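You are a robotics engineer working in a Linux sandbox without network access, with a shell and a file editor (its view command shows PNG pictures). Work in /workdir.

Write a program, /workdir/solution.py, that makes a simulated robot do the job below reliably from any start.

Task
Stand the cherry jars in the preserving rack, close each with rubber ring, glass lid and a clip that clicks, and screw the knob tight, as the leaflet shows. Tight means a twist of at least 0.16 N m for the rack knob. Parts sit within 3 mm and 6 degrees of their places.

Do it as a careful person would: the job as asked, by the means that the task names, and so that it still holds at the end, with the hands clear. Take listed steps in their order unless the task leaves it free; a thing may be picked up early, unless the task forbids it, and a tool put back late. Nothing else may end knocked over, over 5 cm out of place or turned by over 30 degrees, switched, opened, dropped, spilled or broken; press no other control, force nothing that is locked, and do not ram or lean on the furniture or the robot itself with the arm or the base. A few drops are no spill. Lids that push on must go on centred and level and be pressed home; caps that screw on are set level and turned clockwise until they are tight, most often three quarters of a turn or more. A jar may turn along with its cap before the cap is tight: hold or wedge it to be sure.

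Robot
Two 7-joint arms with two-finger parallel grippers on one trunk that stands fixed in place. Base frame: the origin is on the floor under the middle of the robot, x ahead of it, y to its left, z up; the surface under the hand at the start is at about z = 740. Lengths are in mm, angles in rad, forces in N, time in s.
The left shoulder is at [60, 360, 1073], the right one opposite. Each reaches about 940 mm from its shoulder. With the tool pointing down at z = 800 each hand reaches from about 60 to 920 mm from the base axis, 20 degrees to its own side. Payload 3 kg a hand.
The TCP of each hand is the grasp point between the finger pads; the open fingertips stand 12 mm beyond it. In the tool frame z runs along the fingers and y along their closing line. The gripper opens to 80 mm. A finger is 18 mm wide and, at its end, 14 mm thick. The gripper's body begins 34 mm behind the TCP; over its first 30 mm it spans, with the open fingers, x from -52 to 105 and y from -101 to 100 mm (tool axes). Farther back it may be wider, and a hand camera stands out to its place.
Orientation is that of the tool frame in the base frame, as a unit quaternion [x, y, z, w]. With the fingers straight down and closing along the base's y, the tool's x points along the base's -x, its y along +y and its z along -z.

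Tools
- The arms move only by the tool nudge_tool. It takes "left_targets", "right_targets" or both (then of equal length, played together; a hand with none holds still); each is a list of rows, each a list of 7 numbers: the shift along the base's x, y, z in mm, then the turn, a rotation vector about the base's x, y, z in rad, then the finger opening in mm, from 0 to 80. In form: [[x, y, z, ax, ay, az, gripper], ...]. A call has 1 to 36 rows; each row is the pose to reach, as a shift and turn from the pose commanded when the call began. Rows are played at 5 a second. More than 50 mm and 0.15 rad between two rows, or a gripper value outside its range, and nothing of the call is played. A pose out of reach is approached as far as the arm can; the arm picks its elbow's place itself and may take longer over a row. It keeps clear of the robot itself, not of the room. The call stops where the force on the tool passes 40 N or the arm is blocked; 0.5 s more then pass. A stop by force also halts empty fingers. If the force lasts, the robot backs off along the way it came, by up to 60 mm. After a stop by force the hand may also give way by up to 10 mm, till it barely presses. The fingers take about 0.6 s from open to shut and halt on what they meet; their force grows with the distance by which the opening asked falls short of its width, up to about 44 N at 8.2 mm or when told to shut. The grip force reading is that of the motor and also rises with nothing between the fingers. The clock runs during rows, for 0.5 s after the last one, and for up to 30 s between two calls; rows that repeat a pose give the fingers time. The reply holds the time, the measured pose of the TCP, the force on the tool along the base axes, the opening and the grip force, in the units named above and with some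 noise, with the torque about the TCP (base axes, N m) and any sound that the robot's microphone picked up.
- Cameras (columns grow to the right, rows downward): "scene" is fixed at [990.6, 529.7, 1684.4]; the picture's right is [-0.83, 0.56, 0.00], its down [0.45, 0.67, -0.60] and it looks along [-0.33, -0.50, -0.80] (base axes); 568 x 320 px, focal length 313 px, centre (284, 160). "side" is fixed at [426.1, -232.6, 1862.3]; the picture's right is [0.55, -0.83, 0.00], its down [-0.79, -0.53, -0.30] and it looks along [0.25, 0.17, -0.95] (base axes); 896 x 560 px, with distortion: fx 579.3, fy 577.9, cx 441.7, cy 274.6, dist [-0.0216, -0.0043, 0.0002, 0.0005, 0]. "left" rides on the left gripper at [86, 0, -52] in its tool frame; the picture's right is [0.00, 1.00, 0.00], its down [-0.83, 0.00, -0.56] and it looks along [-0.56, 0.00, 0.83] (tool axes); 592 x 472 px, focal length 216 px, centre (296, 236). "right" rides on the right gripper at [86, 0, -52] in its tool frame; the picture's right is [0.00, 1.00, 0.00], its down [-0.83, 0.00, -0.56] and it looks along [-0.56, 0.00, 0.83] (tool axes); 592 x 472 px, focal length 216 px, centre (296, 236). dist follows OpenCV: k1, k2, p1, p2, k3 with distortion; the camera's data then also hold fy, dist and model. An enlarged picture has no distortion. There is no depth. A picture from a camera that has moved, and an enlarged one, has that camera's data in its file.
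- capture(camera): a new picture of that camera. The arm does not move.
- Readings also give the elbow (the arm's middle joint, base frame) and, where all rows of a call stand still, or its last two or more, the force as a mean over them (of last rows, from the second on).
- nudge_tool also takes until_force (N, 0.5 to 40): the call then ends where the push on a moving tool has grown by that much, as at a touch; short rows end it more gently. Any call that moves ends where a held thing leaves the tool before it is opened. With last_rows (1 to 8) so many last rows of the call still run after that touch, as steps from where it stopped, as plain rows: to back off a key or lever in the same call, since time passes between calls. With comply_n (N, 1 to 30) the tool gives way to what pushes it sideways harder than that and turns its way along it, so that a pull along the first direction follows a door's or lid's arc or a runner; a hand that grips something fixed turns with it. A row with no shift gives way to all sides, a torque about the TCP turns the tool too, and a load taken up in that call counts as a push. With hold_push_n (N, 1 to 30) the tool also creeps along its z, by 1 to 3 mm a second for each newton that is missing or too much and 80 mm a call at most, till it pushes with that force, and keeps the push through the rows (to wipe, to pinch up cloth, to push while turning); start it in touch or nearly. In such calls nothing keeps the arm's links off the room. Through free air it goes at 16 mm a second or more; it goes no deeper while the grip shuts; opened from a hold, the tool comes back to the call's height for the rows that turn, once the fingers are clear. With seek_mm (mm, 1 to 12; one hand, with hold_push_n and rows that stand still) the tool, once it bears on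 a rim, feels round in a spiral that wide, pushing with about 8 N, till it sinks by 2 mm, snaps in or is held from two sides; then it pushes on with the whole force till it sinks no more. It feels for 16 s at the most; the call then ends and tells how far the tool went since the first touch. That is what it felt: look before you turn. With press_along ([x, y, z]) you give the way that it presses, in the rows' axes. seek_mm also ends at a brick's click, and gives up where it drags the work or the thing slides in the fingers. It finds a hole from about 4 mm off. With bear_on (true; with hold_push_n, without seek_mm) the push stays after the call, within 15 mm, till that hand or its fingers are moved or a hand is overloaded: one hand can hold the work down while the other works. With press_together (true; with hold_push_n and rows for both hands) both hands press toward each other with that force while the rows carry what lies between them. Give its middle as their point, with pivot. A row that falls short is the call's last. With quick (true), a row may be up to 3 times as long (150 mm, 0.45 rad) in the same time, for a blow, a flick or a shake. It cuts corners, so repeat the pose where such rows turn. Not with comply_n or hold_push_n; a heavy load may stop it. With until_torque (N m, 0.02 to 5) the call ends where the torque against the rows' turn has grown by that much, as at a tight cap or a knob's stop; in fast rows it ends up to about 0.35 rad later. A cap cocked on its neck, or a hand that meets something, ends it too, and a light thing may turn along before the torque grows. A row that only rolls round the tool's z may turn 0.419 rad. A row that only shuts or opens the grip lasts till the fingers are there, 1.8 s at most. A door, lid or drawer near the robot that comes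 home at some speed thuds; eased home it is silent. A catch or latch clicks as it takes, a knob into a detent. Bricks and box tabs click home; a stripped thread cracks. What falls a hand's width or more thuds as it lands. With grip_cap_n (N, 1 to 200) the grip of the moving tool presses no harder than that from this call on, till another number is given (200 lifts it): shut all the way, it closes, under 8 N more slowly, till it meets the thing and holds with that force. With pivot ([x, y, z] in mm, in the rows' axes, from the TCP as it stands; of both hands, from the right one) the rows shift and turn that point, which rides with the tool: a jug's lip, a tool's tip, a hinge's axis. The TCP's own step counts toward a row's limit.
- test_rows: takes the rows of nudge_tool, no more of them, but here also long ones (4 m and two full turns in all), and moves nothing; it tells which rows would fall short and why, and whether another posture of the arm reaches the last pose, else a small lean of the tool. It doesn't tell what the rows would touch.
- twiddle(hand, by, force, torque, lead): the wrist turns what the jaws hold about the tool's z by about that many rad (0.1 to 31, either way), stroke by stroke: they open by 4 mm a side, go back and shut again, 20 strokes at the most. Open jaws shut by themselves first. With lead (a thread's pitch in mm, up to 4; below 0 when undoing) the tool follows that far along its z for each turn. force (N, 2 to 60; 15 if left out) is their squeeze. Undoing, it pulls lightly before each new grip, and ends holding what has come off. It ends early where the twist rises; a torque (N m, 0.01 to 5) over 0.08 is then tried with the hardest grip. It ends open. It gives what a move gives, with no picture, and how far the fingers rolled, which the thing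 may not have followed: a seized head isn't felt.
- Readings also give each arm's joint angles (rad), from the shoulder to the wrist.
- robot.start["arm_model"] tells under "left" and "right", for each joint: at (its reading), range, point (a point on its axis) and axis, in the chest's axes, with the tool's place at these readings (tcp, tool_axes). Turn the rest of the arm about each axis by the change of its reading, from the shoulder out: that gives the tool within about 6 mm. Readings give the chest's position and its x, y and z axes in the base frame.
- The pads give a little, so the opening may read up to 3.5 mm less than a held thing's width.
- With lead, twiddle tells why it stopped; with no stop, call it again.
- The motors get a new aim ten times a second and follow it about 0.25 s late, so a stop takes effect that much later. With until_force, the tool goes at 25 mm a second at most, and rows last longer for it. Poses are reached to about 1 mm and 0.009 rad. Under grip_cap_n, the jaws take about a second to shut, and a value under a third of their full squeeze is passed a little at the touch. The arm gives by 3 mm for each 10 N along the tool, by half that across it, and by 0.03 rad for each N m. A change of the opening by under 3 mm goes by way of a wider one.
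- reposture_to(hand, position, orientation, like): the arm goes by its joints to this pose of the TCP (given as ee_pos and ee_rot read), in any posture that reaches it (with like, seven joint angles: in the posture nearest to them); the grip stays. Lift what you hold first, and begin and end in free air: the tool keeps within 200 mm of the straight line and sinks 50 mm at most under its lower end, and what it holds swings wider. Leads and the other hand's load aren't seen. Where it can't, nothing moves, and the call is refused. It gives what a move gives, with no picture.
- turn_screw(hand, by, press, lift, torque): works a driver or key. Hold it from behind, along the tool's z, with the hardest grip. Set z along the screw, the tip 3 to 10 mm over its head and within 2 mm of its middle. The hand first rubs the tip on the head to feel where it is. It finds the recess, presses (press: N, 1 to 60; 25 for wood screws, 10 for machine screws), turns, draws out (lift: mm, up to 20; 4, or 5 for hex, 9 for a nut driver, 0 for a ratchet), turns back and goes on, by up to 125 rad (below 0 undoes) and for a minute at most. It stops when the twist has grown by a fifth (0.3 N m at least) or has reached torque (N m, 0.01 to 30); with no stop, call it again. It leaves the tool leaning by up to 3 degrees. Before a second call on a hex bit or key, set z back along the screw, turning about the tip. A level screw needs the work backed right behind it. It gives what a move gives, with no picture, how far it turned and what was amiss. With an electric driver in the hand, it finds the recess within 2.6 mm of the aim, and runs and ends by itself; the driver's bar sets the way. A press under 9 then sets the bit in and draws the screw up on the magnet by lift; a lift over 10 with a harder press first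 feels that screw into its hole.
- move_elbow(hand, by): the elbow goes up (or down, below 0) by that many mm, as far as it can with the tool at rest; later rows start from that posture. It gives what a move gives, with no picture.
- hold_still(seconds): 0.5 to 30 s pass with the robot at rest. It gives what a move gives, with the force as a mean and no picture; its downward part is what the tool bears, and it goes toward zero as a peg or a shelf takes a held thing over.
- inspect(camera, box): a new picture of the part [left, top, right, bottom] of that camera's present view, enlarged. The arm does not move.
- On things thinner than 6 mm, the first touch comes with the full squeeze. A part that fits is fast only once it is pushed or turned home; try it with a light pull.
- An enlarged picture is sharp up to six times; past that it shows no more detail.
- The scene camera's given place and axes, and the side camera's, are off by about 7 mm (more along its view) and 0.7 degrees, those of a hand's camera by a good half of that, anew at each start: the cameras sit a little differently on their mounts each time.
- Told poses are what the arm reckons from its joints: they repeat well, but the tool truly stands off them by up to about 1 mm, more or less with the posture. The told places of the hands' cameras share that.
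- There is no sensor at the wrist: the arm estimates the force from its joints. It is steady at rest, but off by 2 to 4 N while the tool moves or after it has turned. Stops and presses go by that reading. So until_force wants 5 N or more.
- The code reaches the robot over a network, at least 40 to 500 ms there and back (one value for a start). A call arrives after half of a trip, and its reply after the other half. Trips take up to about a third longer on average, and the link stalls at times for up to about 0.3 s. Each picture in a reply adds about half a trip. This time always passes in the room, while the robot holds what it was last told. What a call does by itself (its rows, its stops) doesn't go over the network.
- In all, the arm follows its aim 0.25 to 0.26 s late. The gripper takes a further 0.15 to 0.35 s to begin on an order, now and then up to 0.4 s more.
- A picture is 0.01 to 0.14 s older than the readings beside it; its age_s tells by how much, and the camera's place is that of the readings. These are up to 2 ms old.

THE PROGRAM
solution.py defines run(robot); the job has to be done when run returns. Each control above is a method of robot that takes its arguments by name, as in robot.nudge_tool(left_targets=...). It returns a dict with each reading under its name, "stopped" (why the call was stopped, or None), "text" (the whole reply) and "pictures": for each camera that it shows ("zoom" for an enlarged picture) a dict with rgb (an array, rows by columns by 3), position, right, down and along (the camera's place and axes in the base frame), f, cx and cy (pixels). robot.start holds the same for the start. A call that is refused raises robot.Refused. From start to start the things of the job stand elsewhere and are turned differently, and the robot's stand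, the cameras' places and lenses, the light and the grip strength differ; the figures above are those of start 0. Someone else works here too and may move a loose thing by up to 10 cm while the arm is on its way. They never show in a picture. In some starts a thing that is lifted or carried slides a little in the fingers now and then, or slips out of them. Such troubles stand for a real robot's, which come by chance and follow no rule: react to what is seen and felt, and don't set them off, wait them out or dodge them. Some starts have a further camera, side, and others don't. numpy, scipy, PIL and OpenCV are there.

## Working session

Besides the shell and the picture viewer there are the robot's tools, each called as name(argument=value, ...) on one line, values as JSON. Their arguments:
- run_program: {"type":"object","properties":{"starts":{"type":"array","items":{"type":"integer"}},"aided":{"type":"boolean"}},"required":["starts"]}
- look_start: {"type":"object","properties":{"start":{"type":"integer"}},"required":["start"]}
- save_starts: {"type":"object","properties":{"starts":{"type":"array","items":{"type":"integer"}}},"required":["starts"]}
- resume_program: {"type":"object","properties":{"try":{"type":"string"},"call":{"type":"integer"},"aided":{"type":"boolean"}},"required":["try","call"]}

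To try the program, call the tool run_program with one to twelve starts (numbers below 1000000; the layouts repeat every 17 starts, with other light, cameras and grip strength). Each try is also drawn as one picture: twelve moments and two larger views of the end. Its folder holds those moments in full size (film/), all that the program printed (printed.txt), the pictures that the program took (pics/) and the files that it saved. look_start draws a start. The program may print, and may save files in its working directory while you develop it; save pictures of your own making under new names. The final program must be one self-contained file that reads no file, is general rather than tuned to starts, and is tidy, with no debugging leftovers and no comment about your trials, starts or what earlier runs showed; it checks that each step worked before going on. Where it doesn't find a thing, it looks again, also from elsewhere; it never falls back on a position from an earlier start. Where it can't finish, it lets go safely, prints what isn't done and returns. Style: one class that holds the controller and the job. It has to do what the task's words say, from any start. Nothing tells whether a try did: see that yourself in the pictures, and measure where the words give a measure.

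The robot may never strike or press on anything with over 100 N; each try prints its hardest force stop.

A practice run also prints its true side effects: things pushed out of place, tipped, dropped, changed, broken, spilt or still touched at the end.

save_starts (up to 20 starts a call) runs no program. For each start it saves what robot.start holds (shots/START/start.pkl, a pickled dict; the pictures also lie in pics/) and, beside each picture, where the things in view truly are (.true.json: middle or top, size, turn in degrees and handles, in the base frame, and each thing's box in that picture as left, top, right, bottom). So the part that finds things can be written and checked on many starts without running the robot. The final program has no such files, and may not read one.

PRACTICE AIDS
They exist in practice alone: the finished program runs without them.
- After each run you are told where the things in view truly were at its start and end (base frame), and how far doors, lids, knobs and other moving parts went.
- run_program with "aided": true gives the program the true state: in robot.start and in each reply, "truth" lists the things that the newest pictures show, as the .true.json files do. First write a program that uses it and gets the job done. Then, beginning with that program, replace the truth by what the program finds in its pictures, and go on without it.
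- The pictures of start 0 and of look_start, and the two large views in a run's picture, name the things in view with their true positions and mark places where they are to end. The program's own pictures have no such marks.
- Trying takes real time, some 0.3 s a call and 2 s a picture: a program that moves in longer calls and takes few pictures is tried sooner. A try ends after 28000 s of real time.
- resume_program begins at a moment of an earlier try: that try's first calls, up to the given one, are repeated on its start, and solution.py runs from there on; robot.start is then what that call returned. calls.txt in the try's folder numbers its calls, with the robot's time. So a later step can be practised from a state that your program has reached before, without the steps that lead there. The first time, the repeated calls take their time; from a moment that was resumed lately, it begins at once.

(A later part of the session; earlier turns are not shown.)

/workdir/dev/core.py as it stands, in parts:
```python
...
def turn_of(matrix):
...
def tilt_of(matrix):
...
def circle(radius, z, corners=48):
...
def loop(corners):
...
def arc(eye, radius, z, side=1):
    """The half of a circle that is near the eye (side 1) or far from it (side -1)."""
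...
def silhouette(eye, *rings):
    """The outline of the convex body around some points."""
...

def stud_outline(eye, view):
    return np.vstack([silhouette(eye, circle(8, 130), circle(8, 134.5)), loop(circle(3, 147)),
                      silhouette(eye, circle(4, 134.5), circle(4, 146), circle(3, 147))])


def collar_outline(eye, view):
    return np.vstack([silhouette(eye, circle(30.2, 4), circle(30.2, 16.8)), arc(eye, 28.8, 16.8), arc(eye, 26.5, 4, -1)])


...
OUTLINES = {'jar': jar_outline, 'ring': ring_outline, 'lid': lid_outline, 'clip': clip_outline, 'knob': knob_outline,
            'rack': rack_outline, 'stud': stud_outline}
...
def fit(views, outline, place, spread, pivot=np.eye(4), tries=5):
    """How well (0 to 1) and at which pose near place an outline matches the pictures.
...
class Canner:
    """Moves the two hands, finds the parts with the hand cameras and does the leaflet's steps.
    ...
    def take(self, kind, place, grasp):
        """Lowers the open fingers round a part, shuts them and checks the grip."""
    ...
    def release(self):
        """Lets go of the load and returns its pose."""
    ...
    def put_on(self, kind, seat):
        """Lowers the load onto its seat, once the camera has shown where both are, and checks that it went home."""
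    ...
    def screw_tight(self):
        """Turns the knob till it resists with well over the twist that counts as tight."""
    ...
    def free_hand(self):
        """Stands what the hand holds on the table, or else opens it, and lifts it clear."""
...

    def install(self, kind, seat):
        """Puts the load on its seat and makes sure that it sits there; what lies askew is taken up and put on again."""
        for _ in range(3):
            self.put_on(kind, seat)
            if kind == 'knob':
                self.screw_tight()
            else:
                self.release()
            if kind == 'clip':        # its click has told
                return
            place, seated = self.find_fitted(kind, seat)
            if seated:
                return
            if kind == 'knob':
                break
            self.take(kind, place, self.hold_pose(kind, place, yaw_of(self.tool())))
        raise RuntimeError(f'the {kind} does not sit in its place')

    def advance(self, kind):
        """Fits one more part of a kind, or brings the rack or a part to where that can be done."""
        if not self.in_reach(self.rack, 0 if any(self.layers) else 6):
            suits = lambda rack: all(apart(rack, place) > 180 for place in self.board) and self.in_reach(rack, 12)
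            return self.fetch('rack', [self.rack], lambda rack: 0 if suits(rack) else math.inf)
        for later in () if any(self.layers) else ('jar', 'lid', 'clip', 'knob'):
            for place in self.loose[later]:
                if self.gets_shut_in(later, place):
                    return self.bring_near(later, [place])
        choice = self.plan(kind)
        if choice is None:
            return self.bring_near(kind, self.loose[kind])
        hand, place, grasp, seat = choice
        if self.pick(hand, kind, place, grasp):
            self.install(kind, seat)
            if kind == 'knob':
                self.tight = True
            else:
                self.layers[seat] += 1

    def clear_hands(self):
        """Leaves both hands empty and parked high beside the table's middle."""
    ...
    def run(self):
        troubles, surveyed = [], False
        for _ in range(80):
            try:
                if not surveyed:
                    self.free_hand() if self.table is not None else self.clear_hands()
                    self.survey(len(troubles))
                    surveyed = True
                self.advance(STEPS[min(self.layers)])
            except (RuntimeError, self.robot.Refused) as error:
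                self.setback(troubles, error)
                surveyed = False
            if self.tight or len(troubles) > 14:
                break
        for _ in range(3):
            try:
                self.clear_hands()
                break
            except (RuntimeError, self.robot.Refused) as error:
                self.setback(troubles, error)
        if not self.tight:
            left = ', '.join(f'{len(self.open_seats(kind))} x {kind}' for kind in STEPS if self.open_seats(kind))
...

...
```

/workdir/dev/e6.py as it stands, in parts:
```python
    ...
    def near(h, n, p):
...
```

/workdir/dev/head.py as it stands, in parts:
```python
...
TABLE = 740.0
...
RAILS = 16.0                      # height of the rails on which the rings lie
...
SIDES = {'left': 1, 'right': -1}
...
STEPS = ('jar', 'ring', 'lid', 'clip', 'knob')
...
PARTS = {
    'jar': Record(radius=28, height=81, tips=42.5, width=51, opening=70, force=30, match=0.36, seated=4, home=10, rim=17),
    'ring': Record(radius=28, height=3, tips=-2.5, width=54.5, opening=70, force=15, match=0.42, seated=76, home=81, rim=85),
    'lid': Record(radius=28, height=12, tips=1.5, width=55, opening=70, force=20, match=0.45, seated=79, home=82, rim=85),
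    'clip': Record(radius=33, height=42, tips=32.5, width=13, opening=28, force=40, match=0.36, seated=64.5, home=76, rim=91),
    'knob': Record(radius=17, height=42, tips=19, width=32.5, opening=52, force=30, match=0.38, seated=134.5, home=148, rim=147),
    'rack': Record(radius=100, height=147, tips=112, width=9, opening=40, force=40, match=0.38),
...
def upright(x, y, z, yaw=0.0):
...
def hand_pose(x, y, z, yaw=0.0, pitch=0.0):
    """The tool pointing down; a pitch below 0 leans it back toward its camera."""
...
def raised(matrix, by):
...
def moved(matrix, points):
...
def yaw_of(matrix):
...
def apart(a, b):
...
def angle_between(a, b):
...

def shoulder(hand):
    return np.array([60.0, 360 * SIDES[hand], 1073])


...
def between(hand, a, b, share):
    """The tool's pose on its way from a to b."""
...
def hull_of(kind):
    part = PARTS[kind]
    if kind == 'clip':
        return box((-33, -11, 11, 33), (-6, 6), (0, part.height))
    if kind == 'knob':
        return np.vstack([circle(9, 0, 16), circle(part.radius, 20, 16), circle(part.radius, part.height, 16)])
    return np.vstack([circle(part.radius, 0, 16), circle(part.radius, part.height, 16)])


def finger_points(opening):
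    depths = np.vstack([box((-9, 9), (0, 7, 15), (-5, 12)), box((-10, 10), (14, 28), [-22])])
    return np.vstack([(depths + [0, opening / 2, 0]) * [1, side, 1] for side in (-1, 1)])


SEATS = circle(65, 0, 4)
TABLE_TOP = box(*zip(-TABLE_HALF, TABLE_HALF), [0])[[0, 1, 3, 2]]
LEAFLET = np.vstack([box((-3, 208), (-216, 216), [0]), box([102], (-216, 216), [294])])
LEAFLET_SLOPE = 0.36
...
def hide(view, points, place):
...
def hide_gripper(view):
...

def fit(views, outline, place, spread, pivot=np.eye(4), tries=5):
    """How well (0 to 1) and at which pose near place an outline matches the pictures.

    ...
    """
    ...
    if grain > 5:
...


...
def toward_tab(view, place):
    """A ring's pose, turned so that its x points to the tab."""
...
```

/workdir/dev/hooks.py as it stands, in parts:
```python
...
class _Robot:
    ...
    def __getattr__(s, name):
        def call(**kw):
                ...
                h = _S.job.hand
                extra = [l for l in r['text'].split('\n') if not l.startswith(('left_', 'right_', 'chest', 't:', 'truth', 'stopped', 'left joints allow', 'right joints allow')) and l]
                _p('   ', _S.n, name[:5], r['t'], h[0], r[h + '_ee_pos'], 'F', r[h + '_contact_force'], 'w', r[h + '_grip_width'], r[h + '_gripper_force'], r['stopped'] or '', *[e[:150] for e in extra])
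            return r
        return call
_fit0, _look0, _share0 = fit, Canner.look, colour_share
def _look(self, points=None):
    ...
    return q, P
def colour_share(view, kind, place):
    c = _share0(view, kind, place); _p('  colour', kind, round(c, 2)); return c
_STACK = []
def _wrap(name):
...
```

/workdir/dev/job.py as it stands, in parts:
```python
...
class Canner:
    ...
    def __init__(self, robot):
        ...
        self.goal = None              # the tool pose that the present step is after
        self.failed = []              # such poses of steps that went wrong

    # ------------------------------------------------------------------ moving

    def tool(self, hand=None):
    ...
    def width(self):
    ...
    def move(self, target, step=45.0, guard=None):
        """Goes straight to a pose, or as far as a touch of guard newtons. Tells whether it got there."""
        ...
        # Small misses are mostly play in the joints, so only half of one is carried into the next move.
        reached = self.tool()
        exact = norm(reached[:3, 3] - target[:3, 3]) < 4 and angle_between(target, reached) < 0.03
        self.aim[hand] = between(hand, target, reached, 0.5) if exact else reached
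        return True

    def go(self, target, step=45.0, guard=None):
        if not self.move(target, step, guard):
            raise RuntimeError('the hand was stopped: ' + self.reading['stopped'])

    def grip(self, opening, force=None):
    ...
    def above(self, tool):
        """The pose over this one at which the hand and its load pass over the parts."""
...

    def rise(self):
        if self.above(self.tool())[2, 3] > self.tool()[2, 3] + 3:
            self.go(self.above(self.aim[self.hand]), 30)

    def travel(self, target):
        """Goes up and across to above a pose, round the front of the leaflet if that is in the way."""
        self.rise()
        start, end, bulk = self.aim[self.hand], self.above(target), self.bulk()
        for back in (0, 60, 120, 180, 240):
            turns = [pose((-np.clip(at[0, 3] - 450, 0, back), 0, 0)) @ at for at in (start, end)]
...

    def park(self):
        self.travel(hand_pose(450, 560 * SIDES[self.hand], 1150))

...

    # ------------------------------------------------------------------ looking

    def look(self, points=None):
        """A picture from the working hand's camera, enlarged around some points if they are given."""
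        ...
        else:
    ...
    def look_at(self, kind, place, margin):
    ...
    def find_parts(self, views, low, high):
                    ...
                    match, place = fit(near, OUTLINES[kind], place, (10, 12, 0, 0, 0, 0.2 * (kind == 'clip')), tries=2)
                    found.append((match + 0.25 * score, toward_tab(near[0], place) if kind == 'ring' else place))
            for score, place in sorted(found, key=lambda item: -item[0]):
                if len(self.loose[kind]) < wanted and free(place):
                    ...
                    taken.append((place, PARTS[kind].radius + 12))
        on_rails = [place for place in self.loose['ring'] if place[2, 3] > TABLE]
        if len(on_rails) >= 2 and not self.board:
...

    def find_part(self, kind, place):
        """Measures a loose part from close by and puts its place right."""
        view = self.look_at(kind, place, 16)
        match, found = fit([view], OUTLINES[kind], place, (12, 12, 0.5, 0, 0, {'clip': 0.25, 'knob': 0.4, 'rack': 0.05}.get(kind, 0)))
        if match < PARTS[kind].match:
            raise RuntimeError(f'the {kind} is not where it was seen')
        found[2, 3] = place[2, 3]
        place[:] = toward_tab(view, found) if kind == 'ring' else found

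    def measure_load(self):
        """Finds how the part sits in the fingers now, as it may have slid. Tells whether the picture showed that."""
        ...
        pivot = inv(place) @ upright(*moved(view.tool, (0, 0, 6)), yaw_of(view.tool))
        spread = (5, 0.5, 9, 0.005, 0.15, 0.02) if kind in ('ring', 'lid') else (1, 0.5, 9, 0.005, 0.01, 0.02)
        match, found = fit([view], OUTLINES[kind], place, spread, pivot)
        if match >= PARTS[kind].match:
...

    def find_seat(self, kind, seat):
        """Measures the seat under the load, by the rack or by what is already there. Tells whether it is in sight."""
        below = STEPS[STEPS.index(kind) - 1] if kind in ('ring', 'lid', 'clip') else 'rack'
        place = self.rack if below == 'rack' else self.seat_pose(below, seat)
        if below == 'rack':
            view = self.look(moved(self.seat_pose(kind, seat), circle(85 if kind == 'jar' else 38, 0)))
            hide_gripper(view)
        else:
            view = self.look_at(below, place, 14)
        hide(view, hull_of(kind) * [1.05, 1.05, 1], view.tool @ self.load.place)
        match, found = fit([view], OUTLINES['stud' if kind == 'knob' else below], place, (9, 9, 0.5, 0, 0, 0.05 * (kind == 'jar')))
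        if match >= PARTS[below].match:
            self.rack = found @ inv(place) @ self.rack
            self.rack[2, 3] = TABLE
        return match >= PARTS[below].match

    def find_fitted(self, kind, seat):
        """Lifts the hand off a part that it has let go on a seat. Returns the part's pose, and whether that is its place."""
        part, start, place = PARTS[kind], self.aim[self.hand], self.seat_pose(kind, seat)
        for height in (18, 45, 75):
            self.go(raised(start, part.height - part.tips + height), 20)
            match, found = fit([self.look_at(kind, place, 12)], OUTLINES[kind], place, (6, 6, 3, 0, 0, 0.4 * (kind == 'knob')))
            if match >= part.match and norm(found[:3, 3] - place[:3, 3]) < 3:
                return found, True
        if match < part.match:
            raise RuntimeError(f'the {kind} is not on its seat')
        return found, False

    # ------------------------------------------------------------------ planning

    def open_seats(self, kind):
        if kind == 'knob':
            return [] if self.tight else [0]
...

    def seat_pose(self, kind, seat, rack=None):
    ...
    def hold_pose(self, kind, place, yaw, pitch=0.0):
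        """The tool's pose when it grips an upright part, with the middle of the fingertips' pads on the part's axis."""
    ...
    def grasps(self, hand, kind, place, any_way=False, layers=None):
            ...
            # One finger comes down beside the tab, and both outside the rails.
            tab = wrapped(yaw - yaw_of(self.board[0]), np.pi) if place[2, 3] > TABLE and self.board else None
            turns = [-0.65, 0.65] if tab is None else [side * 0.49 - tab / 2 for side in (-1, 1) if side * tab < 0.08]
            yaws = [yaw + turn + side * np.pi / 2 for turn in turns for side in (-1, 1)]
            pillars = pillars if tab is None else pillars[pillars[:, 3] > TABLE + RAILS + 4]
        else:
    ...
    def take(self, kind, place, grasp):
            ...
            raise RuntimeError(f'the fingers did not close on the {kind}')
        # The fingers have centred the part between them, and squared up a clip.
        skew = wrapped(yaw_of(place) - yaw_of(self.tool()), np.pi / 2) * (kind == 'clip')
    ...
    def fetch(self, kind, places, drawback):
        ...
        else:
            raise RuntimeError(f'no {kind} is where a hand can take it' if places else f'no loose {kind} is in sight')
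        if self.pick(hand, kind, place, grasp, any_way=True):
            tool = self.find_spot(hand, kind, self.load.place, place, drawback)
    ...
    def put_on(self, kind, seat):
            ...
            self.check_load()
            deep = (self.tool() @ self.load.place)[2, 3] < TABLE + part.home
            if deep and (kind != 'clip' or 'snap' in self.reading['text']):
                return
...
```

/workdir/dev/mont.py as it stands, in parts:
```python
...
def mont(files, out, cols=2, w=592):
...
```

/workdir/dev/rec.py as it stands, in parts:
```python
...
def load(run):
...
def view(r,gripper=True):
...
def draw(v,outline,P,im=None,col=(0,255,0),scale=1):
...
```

View /workdir/dev/m.png

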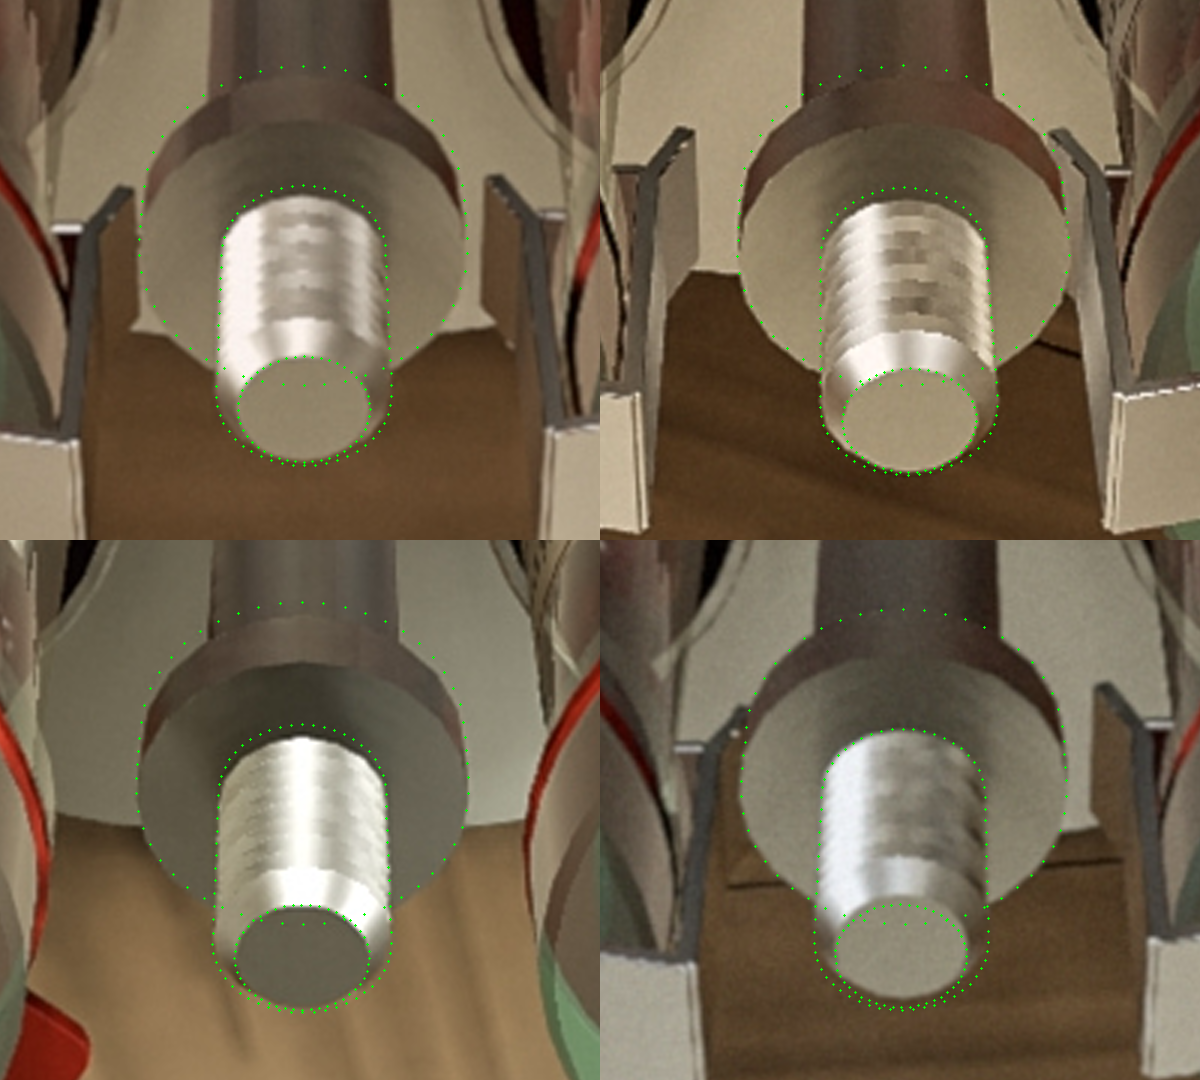

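```bash
cd /workdir/dev; python3 - <<'EOF'
h=open('head.py').read()
a=h.index('def stud_outline'); b=h.index('def collar_outline')
h=h[:a]+'''def stud_outline(eye, view):
    return np.vstack([silhouette(eye, circle(8, 130), circle(8, 134)), arc(eye, 8, 134), loop(circle(3, 146)),
                      silhouette(eye, circle(3.95, 134), circle(3.95, 145), circle(3, 146))])


'''+h[b:]
open('head.py','w').write(h)
EOF
cat head.py job.py > core.py; python3 fs.py 012; grep -h "find_fitted knob_outline\|find_fitted ring_outline" ../runs/012*/log.txt | cut -c1-120 | sort -k4,4 | awk '{print}' | head -70
```

```text
012_start34 | q0.62 [ 0.47 -1.55 -0.  ] | q0.62 [ 0.51 -1.55 -0.07] | q0.54 [-0.97 -1.58  1.99]
012_start35 | q0.66 [-1.16  0.59 -0.  ] | q0.67 [-0.79  0.57 -0.49] | q0.57 [-2.79  0.69  2.  ]
012_start36 | q0.65 [ 0.52 -1.21  0.  ] | q0.66 [ 0.11 -1.2   0.57] | q0.60 [-0.98 -1.21  2.  ]
012_start37 | q0.62 [-0.94 -0.03  0.  ] | q0.63 [-0.54 -0.02 -0.53] | q0.53 [-2.5  -0.05  2.  ]
012_start38 | q0.63 [1.15 1.45 0.  ] | q0.64 [0.79 1.46 0.46] | q0.59 [-0.41  1.46  2.01]
012_start39 | q0.66 [ 0.87  0.54 -0.  ] | q0.66 [0.71 0.53 0.21] | q0.58 [-0.69  0.49  2.  ]
012_start41 | q0.62 [-1.04 -1.19  0.  ] | q0.65 [-0.52 -1.19 -0.66] | q0.53 [-2.69 -1.23  2.01]
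012_start43 | q0.60 [-0.32 -0.83 -0.  ] | q0.60 [-0.28 -0.83 -0.06] | q0.53 [-1.86 -0.86  2.01]
012_start44 | q0.62 [-0.9  -1.05 -0.  ] | q0.64 [-0.39 -1.04 -0.73] | q0.52 [-2.39 -1.07  1.99]
  fit find_fitted ring_outline [120] q0.78 [667.8  -6.6 816. ] y1.3 t0.0 d [-0.08 -0.74  0.04] [0. 0. 0.]
  fit find_fitted ring_outline [123] q0.74 [ 602.7 -218.5  816.9] y2.0 t0.0 d [ 0.59 -0.38  0.91] [-0. -0.  0.]
  fit find_fitted ring_outline [123] q0.80 [642.7 -38.1 815.5] y-4.6 t0.0 d [-0.36 -1.67 -0.53] [0. 0. 0.]
  fit find_fitted ring_outline [137] q0.82 [505.2 -45.7 815.7] y-12.4 t0.0 d [ 0.74  0.24 -0.31] [ 0.  0. -0.]
  fit find_fitted ring_outline [138] q0.84 [ 652.5 -148.4  816.4] y-0.4 t0.0 d [-0.09 -0.1   0.45] [-0. -0. -0.]
  fit find_fitted ring_outline [139] q0.80 [631.6  43.6 816.3] y-4.4 t0.0 d [ 0.77 -0.48  0.27] [ 0. -0. -0.]
  fit find_fitted ring_outline [141] q0.79 [665.7  85.  815.8] y1.3 t0.0 d [ 0.53  0.04 -0.2 ] [0. 0. 0.]
  fit find_fitted ring_outline [142] q0.79 [ 635.5 -127.4  815.8] y-4.6 t0.0 d [-0.33  0.23 -0.23] [ 0.  0. -0.]
  fit find_fitted ring_outline [144] q0.73 [ 599.8 -127.2  816.9] y2.0 t0.0 d [-0.5  -0.72  0.87] [-0. -0. -0.]
  fit find_fitted ring_outline [157] q0.86 [654.4 -55.5 816.6] y-0.4 t0.0 d [0.21 0.64 0.62] [ 0. -0.  0.]
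  fit find_fitted ring_outline [160] q0.78 [574.7  -8.6 816.1] y1.3 t0.0 d [-1.25  0.08  0.06] [0. 0. 0.]
  fit find_fitted ring_outline [160] q0.79 [625.4 -47.4 816.3] y-4.4 t0.0 d [ 0.91 -1.05  0.26] [ 0. -0.  0.]
  fit find_fitted ring_outline [161] q0.79 [ 664.3 -197.2  816.3] y0.2 t0.0 d [ 0.19 -0.73  0.34] [-0.  0. -0.]
  fit find_fitted ring_outline [161] q0.80 [551.9 -28.5 815.8] y-4.6 t0.0 d [ 0.12 -0.19 -0.23] [ 0.  0. -0.]
  fit find_fitted ring_outline [163] q0.47 [739.9 -60.1 815.6] y-1.7 t0.0 d [-0.03 -0.57 -0.38] [ 0. -0. -0.]
  fit find_fitted ring_outline [166] q0.86 [ 804.6 -128.8  816.3] y23.3 t0.0 d [0.53 0.32 0.27] [ 0. -0.  0.]
  fit find_fitted ring_outline [180] q0.40 [574.7  77.1 818.6] y1.3 t0.0 d [-0.37 -5.91  2.55] [ 0.  0. -0.]
  fit find_fitted ring_outline [180] q0.80 [ 664.5 -105.9  816.4] y0.2 t0.0 d [ 0.33 -0.5   0.38] [-0.  0. -0.]
  fit find_fitted ring_outline [182] q0.37 [573.9  82.6 817.6] y1.3 t0.0 d [-1.04 -0.32  1.61] [0. 0. 0.]
  fit find_fitted ring_outline [183] q0.80 [539.2  48.  816.3] y-4.4 t0.0 d [ 0.14 -2.33  0.26] [ 0. -0. -0.]
  fit find_fitted ring_outline [183] q0.82 [ 740.2 -150.5  816.1] y-1.7 t0.0 d [0.92 0.77 0.13] [-0.  0. -0.]
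  fit find_fitted ring_outline [183] q0.87 [ 560.7 -146.1  816.2] y-0.4 t0.0 d [-0.01  0.32  0.23] [-0.  0. -0.]
  fit find_fitted ring_outline [184] q0.40 [575.1  77.3 814.9] y1.3 t0.0 d [ 0.09 -5.65 -1.08] [0. 0. 0.]
  fit find_fitted ring_outline [185] q0.86 [767.9 -43.5 816.2] y23.3 t0.0 d [0.64 0.36 0.16] [ 0. -0.  0.]
  fit find_fitted ring_outline [186] q0.80 [562.7  55.  816.1] y7.5 t0.0 d [-0.04  0.1   0.07] [ 0. -0.  0.]
  fit find_fitted ring_outline [191] q0.76 [742.6 -36.3 816.7] y-1.5 t0.0 d [ 0.04 -0.24  0.71] [ 0. -0. -0.]
  fit find_fitted ring_outline [194] q0.80 [ 727.7 -137.8  815.9] y-0.7 t0.0 d [ 1.29  0.49 -0.11] [0. 0. 0.]
  fit find_fitted ring_outline [195] q0.83 [ 486.  -133.8  816.3] y-12.4 t0.0 d [1.42 0.34 0.29] [-0.  0.  0.]
  fit find_fitted ring_outline [199] q0.78 [ 572.5 -196.   816.2] y0.2 t0.0 d [0.88 0.53 0.23] [-0.  0.  0.]
  fit find_fitted ring_outline [202] q0.83 [648.5 -58.5 816.3] y-1.7 t0.0 d [0.01 0.38 0.26] [-0.  0. -0.]
  fit find_fitted ring_outline [203] q0.78 [531.8 -37.4 816.3] y-4.4 t0.0 d [-0.5   1.11  0.32] [-0.  0. -0.]
  fit find_fitted ring_outline [204] q0.43 [562.8 -55.7 814.7] y-0.4 t0.0 d [ 0.46 -0.38 -1.33] [-0. -0.  0.]
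  fit find_fitted ring_outline [212] q0.77 [650.8 -33.7 816.7] y-1.5 t0.0 d [0.03 0.68 0.75] [ 0. -0. -0.]
  fit find_fitted ring_outline [213] q0.79 [728.5 -45.5 816. ] y-0.7 t0.0 d [ 0.9   0.48 -0.03] [ 0.  0. -0.]
  fit find_fitted ring_outline [215] q0.83 [416.5 -24.5 816.2] y-12.4 t0.0 d [1.02 0.17 0.2 ] [-0.  0. -0.]
  fit find_fitted ring_outline [220] q0.79 [ 571.4 -105.5  816.3] y0.2 t0.0 d [-0.02 -0.44  0.31] [-0.  0.  0.]
  fit find_fitted ring_outline [222] q0.86 [ 648.4 -152.   816.5] y-1.7 t0.0 d [-0.17 -0.84  0.51] [-0.  0.  0.]
  fit find_fitted ring_outline [231] q0.77 [653.4  58.4 816.4] y-1.5 t0.0 d [0.06 0.15 0.4 ] [ 0. -0. -0.]
  fit find_fitted ring_outline [234] q0.76 [ 635.1 -136.7  815.7] y-0.7 t0.0 d [ 0.78  0.75 -0.32] [ 0.  0. -0.]
  fit find_fitted ring_outline [235] q0.82 [ 394.9 -115.9  815.8] y-12.4 t0.0 d [ 0.35 -0.36 -0.19] [ 0.  0. -0.]
  fit find_fitted ring_outline [236] q0.76 [ 546.  -120.2  815.9] y-4.4 t0.0 d [ 0.85  0.29 -0.1 ] [-0.  0.  0.]
  fit find_fitted ring_outline [244] q0.83 [ 505.1 -126.6  813.6] y2.0 t0.0 d [-0.5   0.05 -2.36] [-0.  0.  0.]
  fit find_fitted ring_outline [245] q0.84 [ 721.  -167.5  816. ] y23.6 t0.0 d [ 0.05 -1.11 -0.01] [-0. -0. -0.]
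  fit find_fitted ring_outline [251] q0.79 [575.2 -36.8 816.3] y7.0 t0.0 d [ 0.55 -0.17  0.27] [ 0. -0. -0.]
  fit find_fitted ring_outline [252] q0.81 [742.6  58.1 816.2] y-1.5 t0.0 d [-0.61  0.62  0.16] [ 0. -0.  0.]
  fit find_fitted ring_outline [253] q0.81 [637.  -45.1 816. ] y-0.7 t0.0 d [0.32 0.15 0.02] [ 0.  0. -0.]
  fit find_fitted ring_outline [263] q0.83 [ 508.4 -217.2  814. ] y2.0 t0.0 d [ 0.09  0.27 -2.  ] [-0.  0.  0.]
  fit find_fitted ring_outline [265] q0.76 [685.5 -80.7 816. ] y23.6 t0.0 d [ 0.46 -0.4  -0.  ] [-0.  0.  0.]
  fit find_fitted ring_outline [270] q0.77 [483.3 -48.4 816.1] y7.0 t0.0 d [-0.2   0.47  0.12] [ 0. -0.  0.]
  fit find_fitted ring_outline [289] q0.80 [471.1  42.  816.1] y7.0 t0.0 d [-0.35  0.05  0.12] [ 0. -0.  0.]
  fit find_fitted knob_outline [375] q0.59 [581.5   2.2 875.1] y-2.8 t0.0 d [-0.15 -0.33  0.64] [-0.   -0.    1.56]
  fit find_fitted knob_outline [384] q0.65 [ 606.4 -101.4  875.4] y1.9 t0.0 d [-0.   -1.07  0.91] [-0.   -0.    2.39]
  fit find_fitted knob_outline [402] q0.57 [ 617.8 -150.6  875.2] y2.8 t0.0 d [-0.14 -0.49  0.72] [-0.    0.    2.59]
  fit find_fitted knob_outline [402] q0.58 [449.  -80.5 874.4] y-12.6 t0.0 d [-0.24  0.08 -0.15] [ 0.    0.   -0.17]
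  fit find_fitted knob_outline [404] q0.58 [593.2 -77.4 874.4] y-4.5 t0.0 d [ 0.68 -0.14 -0.12] [ 0.    0.   -0.09]
  fit find_fitted knob_outline [435] q0.53 [681.2 -91.9 874.7] y1.3 t0.0 d [0.27 0.02 0.19] [ 0.   -0.    2.08]
  fit find_fitted knob_outline [452] q0.58 [697.6  10.6 875.2] y-1.8 t0.0 d [ 0.54 -0.07  0.67] [ 0.   -0.   -0.34]
  fit find_fitted knob_outline [456] q0.64 [522.    3.7 875. ] y7.2 t0.0 d [ 0.17 -0.17  0.47] [ 0.   -0.    0.17]
  fit find_fitted knob_outline [495] q0.63 [ 743.6 -106.4  874.8] y28.3 t0.0 d [ 0.05 -1.05  0.29] [-0.    0.    4.67]
```

```bash
cd /workdir/dev; cat > ff.py <<'EOF'
from rec import *; import sys, glob, os, time; from mont import mont
ims=[]; kind=sys.argv[1]; A=[]
for run in sorted(os.path.basename(q) for a in sys.argv[2:] for q in glob.glob(f'/workdir/runs/{a}_start*')):
    L,F=load(run)
    for f in F:
        if f['outline']!=kind+'_outline' or f['stack'][-1]!='find_fitted': continue
        n=f['n'][0]; v=view(L[n]); P=f['place']; t=time.time()
        q,Q=fit([v],OUTLINES[kind],P,(6,6,4,0.16,0.16,0),tries=6); d=inv(P)@Q; A.append((q,*d[:3,3],np.degrees(tilt_of(d)),time.time()-t))
        if q<0.7 or tilt_of(d)>0.03 or norm(d[:3,3])>2: print(run,n,'q %.2f'%q,d[:3,3],np.degrees(turn_of(d))); ims+=[draw(v,OUTLINES[kind],Q)]
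A=np.array(A); print(len(A),'median',np.median(A,0),'sd',A.std(0))
if ims: mont(ims[:9],f'm_{kind}.png',3,450)
EOF
export OMP_NUM_THREADS=1; (python3 ff.py ring 012 > o1.txt & python3 ff.py lid 012 > o2.txt; wait); cat o1.txt o2.txt
```

```text
012_start37 183 q 0.81 [ 0.13 -2.22  0.14] [ 0.2  -0.11  0.  ]
012_start40 163 q 0.78 [ 0.13 -1.41  3.5 ] [ 6.96 -1.33  0.  ]
012_start41 204 q 0.86 [-0.07 -2.09  4.3 ] [7.6  3.02 0.  ]
012_start42 244 q 0.84 [-0.49 -0.09 -2.23] [-0.2   0.11  0.  ]
012_start46 180 q 0.82 [ 0.34 -1.16  3.91] [ 7.76  3.87 -0.  ]
012_start46 182 q 0.83 [ 0.41 -1.05  3.96] [ 7.72  3.87 -0.  ]
012_start46 184 q 0.85 [ 0.65 -1.34  4.04] [ 7.63  3.81 -0.  ]
50 median [0.83 0.16 0.11 0.18 0.3  1.57] sd [0.02 0.52 0.79 1.31 2.39 0.28]
012_start40 245 q 0.66 [ 0.55  0.75 -0.91] [ 0.51 -0.63 -0.  ]
012_start40 283 q 0.70 [-0.91  0.83  0.08] [ 0.61 -0.98 -0.  ]
012_start42 300 q 0.84 [ 0.23  0.64 -2.62] [ 0.07  0.58 -0.  ]
012_start42 302 q 0.86 [ 0.19  0.4  -2.41] [ 0.17  0.38 -0.  ]
012_start43 291 q 0.62 [ 0.59 -0.28 -0.34] [ 0.37 -1.32  0.  ]
012_start44 258 q 0.86 [-0.48  2.9   0.67] [0.11 0.68 0.  ]
42 median [ 0.83  0.25  0.23 -0.09  0.31  1.51] sd [0.05 0.46 0.59 0.67 0.26 0.07]
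```

View /workdir/dev/m_ring.png

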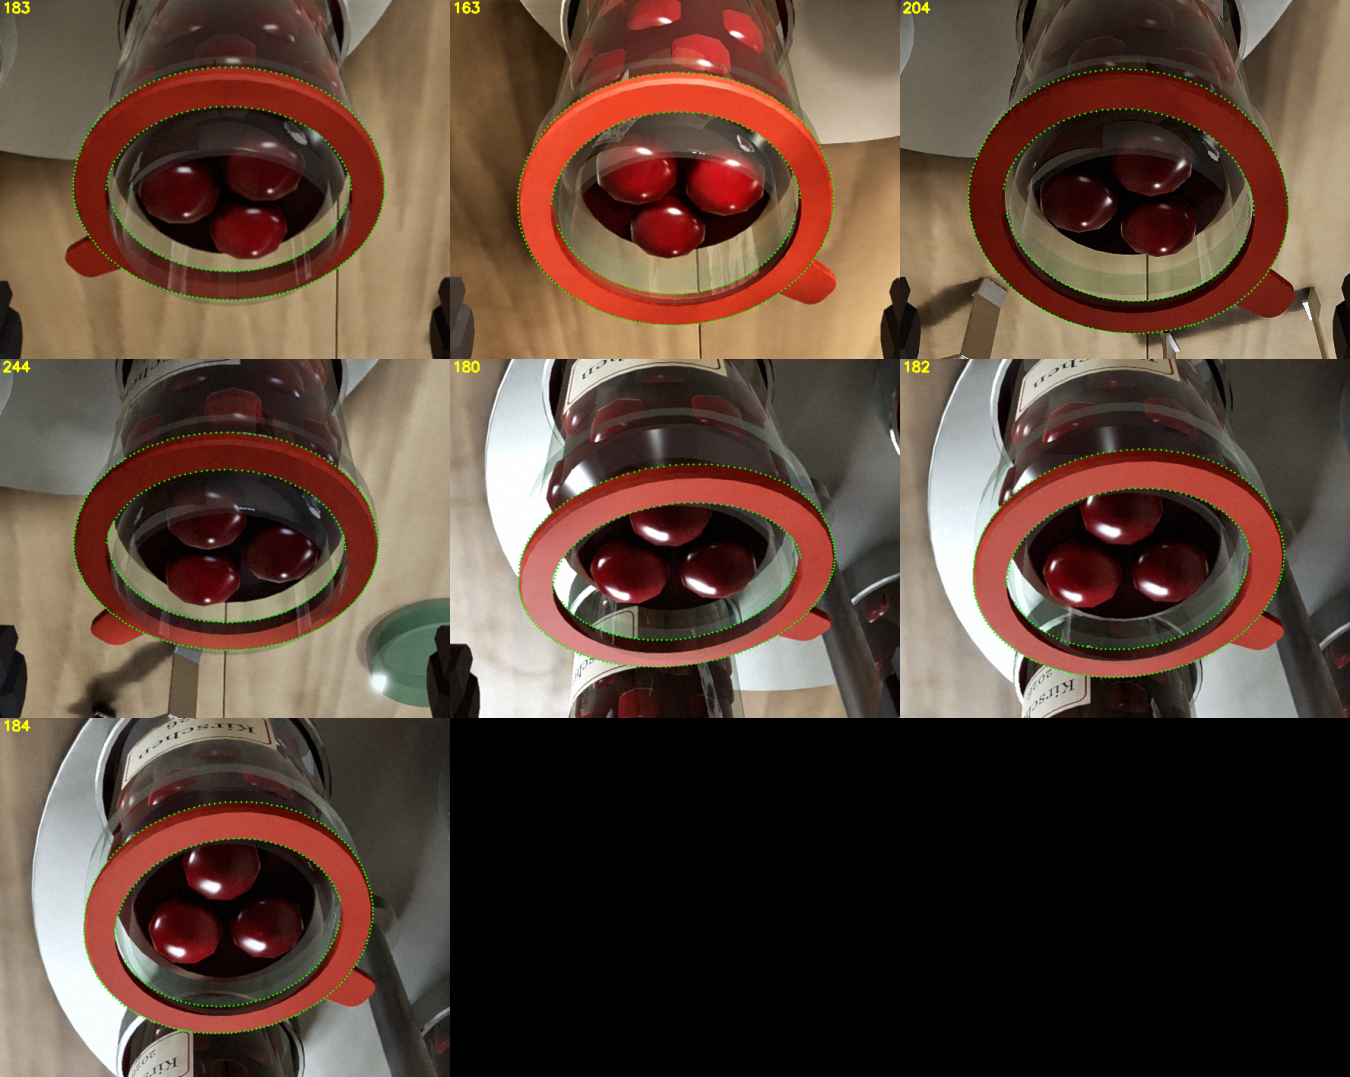

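```bash
cd /workdir/dev; python3 - <<'EOF'
h=open('head.py').read(); j=open('job.py').read()
def rep(s,a,b):
    assert s.count(a)==1,(s.count(a),a); return s.replace(a,b)
def swap(s,start,end,new):
    a=s.index(start); b=s.index(end,a); return s[:a]+new+s[b:]
h=rep(h,"tips=-2.5, width=54.5, opening=70, force=15, match=0.42","tips=-1, width=54.5, opening=70, force=15, match=0.55")
h=rep(h,"force=20, match=0.45","force=20, match=0.5")
h=rep(h,"force=40, match=0.36","force=40, match=0.42")
h=rep(h,"force=30, match=0.38, seated=134.5, home=148, rim=147","force=30, match=0.42, seated=134.5, home=148, rim=147")
h=rep(h,"""def shoulder(hand):""","""def on_rails(place):
    return place[2, 3] > TABLE + RAILS / 2


def shoulder(hand):""")
j=rep(j,"""        self.failed = []              # such poses of steps that went wrong
""","""        self.failed = []              # such poses of steps that went wrong
        self.doubted = []             # places where a part was thought to be but could not be taken
""")
j=rep(j,"""        reached = self.tool()
        exact = norm(reached[:3, 3] - target[:3, 3]) < 4 and angle_between(target, reached) < 0.03
        self.aim[hand] = between(hand, target, reached, 0.5) if exact else reached
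        return True
""","""        reached = self.tool()
        miss = norm(reached[:3, 3] - target[:3, 3]) + 100 * angle_between(target, reached)
        self.aim[hand] = between(hand, target, reached, 0.5) if miss < 5.5 else reached
        return miss < 13
""")
j=rep(j,"""raise RuntimeError('the hand was stopped: ' + self.reading['stopped'])""","""raise RuntimeError(f"the {self.hand} hand did not get to its goal: {self.reading['stopped'] or 'out of reach'}")""")
j=swap(j,"    def rise(self):","    def travel","""    def rise(self):
        for _ in range(6):
            if self.above(self.tool())[2, 3] < self.tool()[2, 3] + 6:
                return
            if not self.move(self.above(self.aim[self.hand]), 30) and self.reading['stopped']:
                break
        raise RuntimeError(f"the {self.hand} hand did not get clear: {self.reading['stopped'] or 'out of reach'}")

""")
j=swap(j,"    def park(self):","    # ------------------------------------------------------------------ looking",'''    def wound_up(self):
        """Whether the arm's first and third joints have drifted against each other, which costs reach and accuracy."""
        angles = self.reading[self.hand + '_joint angles']
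        return abs(angles[0] - angles[2]) > 1.2

    def park(self):
        hand = self.hand
        self.travel(hand_pose(450, 560 * SIDES[hand], 1150))
        if self.wound_up():
            self.reading = self.robot.reposture_to(hand=hand, position=self.reading[hand + '_ee_pos'], orientation=self.reading[hand + '_ee_rot'],
                                                   like=self.robot.start[hand + '_joint angles'])
            self.aim[hand] = self.tool()

    def use(self, hand):
        if hand != self.hand or self.wound_up():
            self.park()
            self.hand = hand

''')
j=rep(j,"""                    found.append((match + 0.25 * score, toward_tab(near[0], place) if kind == 'ring' else place))
""","""                    if match + 0.25 * score > PARTS[kind].match:
                        doubts = sum(apart(place, other) < 20 for other in self.doubted)
                        found.append((match + 0.25 * score - 0.2 * doubts, toward_tab(near[0], place) if kind == 'ring' else place))
""")
j=swap(j,"        on_rails = [place","    def find_part(","""        row = list(filter(on_rails, self.loose['ring']))
        if len(row) >= 2 and not self.board:
            along = np.linalg.svd([place[:2, 3] - row[0][:2, 3] for place in row])[2][0]
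            self.board = [upright(*place[:3, 3], math.atan2(-along[0], along[1])) for place in row]

""")
j=swap(j,"    def find_part(","    def measure_load(",'''    def find_part(self, kind, place):
        """Measures a loose part from close by and puts its place right."""
        view = self.look_at(kind, place, 16)
        match, found = fit([view], OUTLINES[kind], place, (12, 12, 2.5, 0, 0, {'clip': 0.25, 'knob': 0.4, 'rack': 0.05}.get(kind, 0)))
        if match < PARTS[kind].match:
            self.doubted.append(place)
            raise RuntimeError(f'the {kind} is not where it was seen')
        place[:] = toward_tab(view, found) if kind == 'ring' else found

''')
j=rep(j,"""        spread = (5, 0.5, 9, 0.005, 0.15, 0.02) if kind in ('ring', 'lid') else (1, 0.5, 9, 0.005, 0.01, 0.02)
""","""        spread = (4, 0.5, 8, 0.09, 0.15, 0.02) if kind in ('ring', 'lid') else (1, 0.5, 9, 0.005, 0.01, 0.02)
""")
h=rep(h,"pivot=np.eye(4), tries=5)","pivot=np.eye(4), tries=6)")
j=swap(j,"    def find_seat(","    # ------------------------------------------------------------------ planning",'''    def find_seat(self, kind, seat):
        """Measures the seat under the load, by the rack or by what is already there. Tells whether it is in sight."""
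        below = STEPS[STEPS.index(kind) - 1] if kind in ('ring', 'lid', 'clip') else 'rack'
        self.rack[2, 3] = TABLE
        place = self.rack if below == 'rack' else self.seat_pose(below, seat)
        if below == 'rack':
            view = self.look(moved(self.seat_pose(kind, seat), circle(85 if kind == 'jar' else 38, 0)))
            hide_gripper(view)
        else:
            view = self.look_at(below, place, 14)
        hide(view, hull_of(kind) * [1.05, 1.05, 1], view.tool @ self.load.place)
        spread = (9, 9, 0.5, 0, 0, 0.05) if kind == 'jar' else (9, 9, 2.5, 0, 0, 0)
        match, found = fit([view], OUTLINES['stud' if kind == 'knob' else below], place, spread)
        if match >= PARTS[below].match:
            self.rack = found @ inv(place) @ self.rack
        return match >= PARTS[below].match

    def find_fitted(self, kind, seat):
        """Lifts the empty hand off a seat and looks at the part there. Returns its pose, and whether that is its place."""
        part, place, yaw = PARTS[kind], self.seat_pose(kind, seat), yaw_of(self.aim[self.hand])
        expected = upright(*place[:3, 3], yaw + np.pi / 2)
        lean, turn = 0.16 * (kind in ('ring', 'lid')), {'clip': 0.15, 'knob': 0.4}.get(kind, 0)
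        for height in (18, 45, 75):
            self.go(raised(self.hold_pose(kind, place, yaw), part.height - part.tips + height), 20)
            view = self.look_at(kind, place, 14)
            for over in (0, 6, 12):
                match, found = fit([view], OUTLINES[kind], raised(expected, over), (6, 6, 4, lean, lean, turn))
                if match >= part.match + 0.08:
                    return found, apart(found, place) < 4.5 and found[2, 3] < place[2, 3] + 2.2 and tilt_of(found) < 0.06
        raise RuntimeError(f'the {kind} is not on its seat')

''')
j=rep(j,"if place[2, 3] > TABLE and self.board else None","if on_rails(place) and self.board else None")
j=rep(j,"pillars[:, 3] > TABLE + RAILS + 4]","pillars[:, 3] > TABLE + RAILS + 8]")
j=swap(j,"        part = PARTS[kind]\n        self.go(raised(grasp, part.height - part.tips + 14))","        # The fingers have centred",'''        part = PARTS[kind]
        over = part.height - part.tips + 4
        self.go(raised(grasp, over + 10))
        self.go(raised(grasp, over))
        if self.move(grasp, over / 9.5, guard=8):
            self.aim[self.hand] = grasp
        short = self.tool()[2, 3] - grasp[2, 3]
        if short > 4:
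            raise RuntimeError(f'the fingers met something on their way round the {kind}')
        if short > 1:                 # the tips rest on what the part lies on, and must be free to slide
            self.go(raised(self.tool(), 0.8))
        if not self.grip(0, part.force):
            self.grip(0)              # a part that shifts as the fingers meet it can end the first call early
        if abs(self.width() - part.width) > 3:
            raise RuntimeError(f'the fingers did not close on the {kind}')
''')
j=rep(j,"""        else:
            raise RuntimeError(f'no {kind} is where""","""        else:
            self.doubted += places
            raise RuntimeError(f'no {kind} is where""")
j=rep(j,"""            deep = (self.tool() @ self.load.place)[2, 3] < TABLE + part.home
""","""            deep = (self.tool() @ self.load.place)[2, 3] < self.rack[2, 3] + part.home
""")
open('head.py','w').write(h); open('job.py','w').write(j)
EOF
grep -n "def put_on" -A32 job.py | head -5
```

```text
487:    def put_on(self, kind, seat):
488-        """Lowers the load onto its seat, once the camera has shown where both are, and checks that it went home."""
489-        part, ways = PARTS[kind], self.fittings(self.hand, kind, seat)
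490-        if not ways:
491-            raise RuntimeError(f'the seat for the {kind} is out of reach')
```

```bash
cd /workdir/dev; python3 - <<'EOF'
h=open('head.py').read(); j=open('job.py').read()
def rep(s,a,b):
    assert s.count(a)==1,(s.count(a),a); return s.replace(a,b)
def swap(s,start,end,new):
    a=s.index(start); b=s.index(end,a); return s[:a]+new+s[b:]
j=rep(j,"part.height - part.tips + height), 20)","part.height - part.tips + height), guard=12)")
j=swap(j,"    def install(","    def advance(",'''    def deliver(self, kind, seat):
        """Fits the load and lets go of it. Tells whether it did, or else the part slipped out over its seat."""
        try:
            self.put_on(kind, seat)
        except RuntimeError:
            if self.width() > PARTS[kind].width - 5 or apart(self.tool(), self.seat_pose(kind, seat)) > 20:
                raise
            self.load = None
            self.grip(PARTS[kind].opening)
            return False
        if kind == 'knob':
            self.screw_tight()
        else:
            self.release()
        return True

    def install(self, kind, seat):
        """Puts the load on its seat and makes sure that it sits there; what lies askew is taken up and put on again."""
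        for _ in range(3):
            delivered = self.deliver(kind, seat)
            if delivered and kind == 'clip':      # its click has told
                return
            place, seated = self.find_fitted(kind, seat)
            if seated and (delivered or kind in ('jar', 'ring', 'lid')):
                return
            if delivered and kind == 'knob':
                break
            # The fingertips go down to the part's lower side, but stay above what lies under it.
            sunk = PARTS[kind].radius * abs(place[:3, 2] @ self.tool()[:3, 1])
            foot = max(place[2, 3] - sunk, self.seat_pose(kind, seat)[2, 3] + 2)
            self.grip(PARTS[kind].opening)
            self.take(kind, place, self.hold_pose(kind, upright(*place[:2, 3], foot), yaw_of(self.tool())))
        raise RuntimeError(f'the {kind} does not sit in its place')

''')
j=rep(j,"""                    self.free_hand() if self.table is not None else self.clear_hands()
""","""                    if self.table is None:
                        self.clear_hands()
                    self.free_hand()
""")
open('head.py','w').write(h); open('job.py','w').write(j)
k=open('hooks.py').read()
k=rep(k,"_fit0, _look0, _share0 = fit, Canner.look, colour_share","_fit0, _look0 = fit, Canner.look")
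k=swap(k,"def colour_share","_STACK = []","")
k=rep(k,"r[h + '_gripper_force'], r['stopped'] or ''","r[h + '_gripper_force'], 'J%.1f' % (r[h + '_joint angles'][0] - r[h + '_joint angles'][2]), r['stopped'] or ''")
k=rep(k,"'stopped', 'left joints allow'","'stopped', 'stops so far', 'left joints allow'")
open('hooks.py','w').write(k)
EOF
cat head.py job.py > core.py; cat core.py hooks.py > ../solution.py; export OMP_NUM_THREADS=1; (python3 plan.py 0 1 2 3 5 6 8 > o1.txt & python3 plan.py 9 10 11 13 14 15 16 > o2.txt; wait); cat o1.txt o2.txt | cut -c1-260; python3 sv2.py 012_38_0 011_1_0
```

```text
0 lc[clip (839,159 y-27 t7)->(708,283 y10 t7)] lj0 lj3 lj1 lj2 lr0 rr3 rr2 rr1 rl3 rl1 rl[lid (850,-319 y-0 t7)->(808,-317 y-0 t7)] rl2 rl<134>[lid (883,-149 y170 t26)->(587,165 y130 t26)] ll0 lc0 lc3 lc1 rc2 rk0 13.7
1 rr[rack (805,-68 y20 t7)->(742,-105 y20 t7)] rj3 rj0 lj1 lj<48>[jar (906,294 y-0 t19)->(661,96 y-20 t19)] rj2 rr3 rr0 rr2 rr1 rl3 rl0 rl[lid (874,-268 y10 t14)->(822,-286 y30 t14)] rl2 rl<64>[lid (899,-361 y-10 t19)->(801,-305 y-10 t19)] rl1 rc3 lc1 lc[clip 
2 rc[clip (622,-11 y86 t0)->(573,41 y10 t0)] rj0 lj3 lj1 lj2 rr0 rr3 rr1 rr2 rl0 rl3 rl1 rl2 lc0 lc3 lc1 lc2 rk0 8.2
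3 lj0 lj3 lj2 lj1 rr0 rr3 rr1 rr2 rl0 rl3 rl1 rl2 lc0 lc3 lc1 lc2 lk0 4.5
5 lj3 lj0 lj2 lj1 rr3 rr0 rr2 rr1 rl3 rl0 rl2 rl1 lc3 lc0 lc2 lc1 rk0 4.9
6 rj3 rj0 lj2 lj1 rr3 rr0 rr2 rr1 rl3 rl0 rl2 rl1 rc3 rc0 lc1 lc2 rk0 4.8
8 lj0 rj3 rj2 rj1 rr3 rr0 rr2 rr1 rl3 rl0 rl2 rl1 rc3 rc0 lc2 lc1 rk0 4.7
9 rl<46>[lid (834,-176 y-20 t7)->(734,-393 y0 t7)] rj3 lj0 lj1 lj[jar (865,135 y-20 t19)->(793,168 y-20 t19)] lj2 rr3 rr0 rr2 rr1 rl3 rl0 rl2 rl1 rc3 lc0 lc1 lc2 rk[knob (848,-255 y15 t7)->(814,-273 y15 t7)] rk0 8.3
10 rj3 rj0 rj2 rj1 rr3 rr0 rr2 rr1 rl3 rl0 rl2 rl1 rc3 lc0 lc1 lc[clip (605,13 y-83 t0)->(587,39 y-40 t0)] rc2 rk0 4.9
11 lj3 lj0 lj2 lj<68>[jar (891,123 y-30 t31)->(798,156 y-10 t31)] lj1 rr3 rr0 rr2 rr1 rl3 rl0 rl2 rl1 lc3 lc0 lc2 lc1 rk0 5.6
13 rk[knob (813,-76 y15 t7)->(794,-137 y15 t7)] lj0 lj3 lj2 lj1 rr3 rr0 rr1 rr2 rl3 rl0 rl1 rl2 lc0 lc3 lc1 lc[clip (499,38 y-10 t0)->(535,143 y-20 t0)] rc2 rk0 8.4
14 rc[clip (449,181 y20 t11)->(386,-62 y60 t11)] lj3 lj0 lj2 lj1 rr3 rr0 rr2 rr1 rl3 rl0 rl2 rl1 lc3 lc0 lc2 lc1 lk0 9.1
15 lj3 lj0 lj2 lj1 lr3 lr0 lr2 lr1 rl3 rl0 rl2 rl1 lc3 lc0 lc2 lc1 rk0 4.8
16 rj3 lj0 lj1 lj[jar (825,36 y-20 t14)->(680,149 y-20 t14)] lj2 rr3 rr0 rr2 rr1 rl3 rl0 rl2 rl[lid (825,-156 y10 t7)->(800,-191 y-10 t7)] rl1 rc3 lc0 lc1 lc[clip (872,178 y-31 t14)->(800,209 y-10 t14)] lc2 rk0 5.4
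012_38_0   | jar 4/4/4 0.45,0.36 > 0.00,0.00 | ring 4/4/4 0.70,0.33 > 0.55,0.36 | lid 4/4/4 0.53,0.84 > 0.36,0.14 | clip 4/4/4 0.61,0.61 > 0.39,0.35 | knob 1/1/1 0.66,0.35 > 0.39,0.26 36s
011_1_0    | jar 4/4/4 0.44,0.63 > 0.00,0.00 | ring 0/4/4 0.71,0.62 > 0.44,0.16 | lid 0/4/4 0.56,0.95 > 0.33,0.15 | clip 0/4/4 0.62,0.69 > 0.38,0.37 | knob 0/1/1 0.72,0.65 > 0.37,0.30 38s
```

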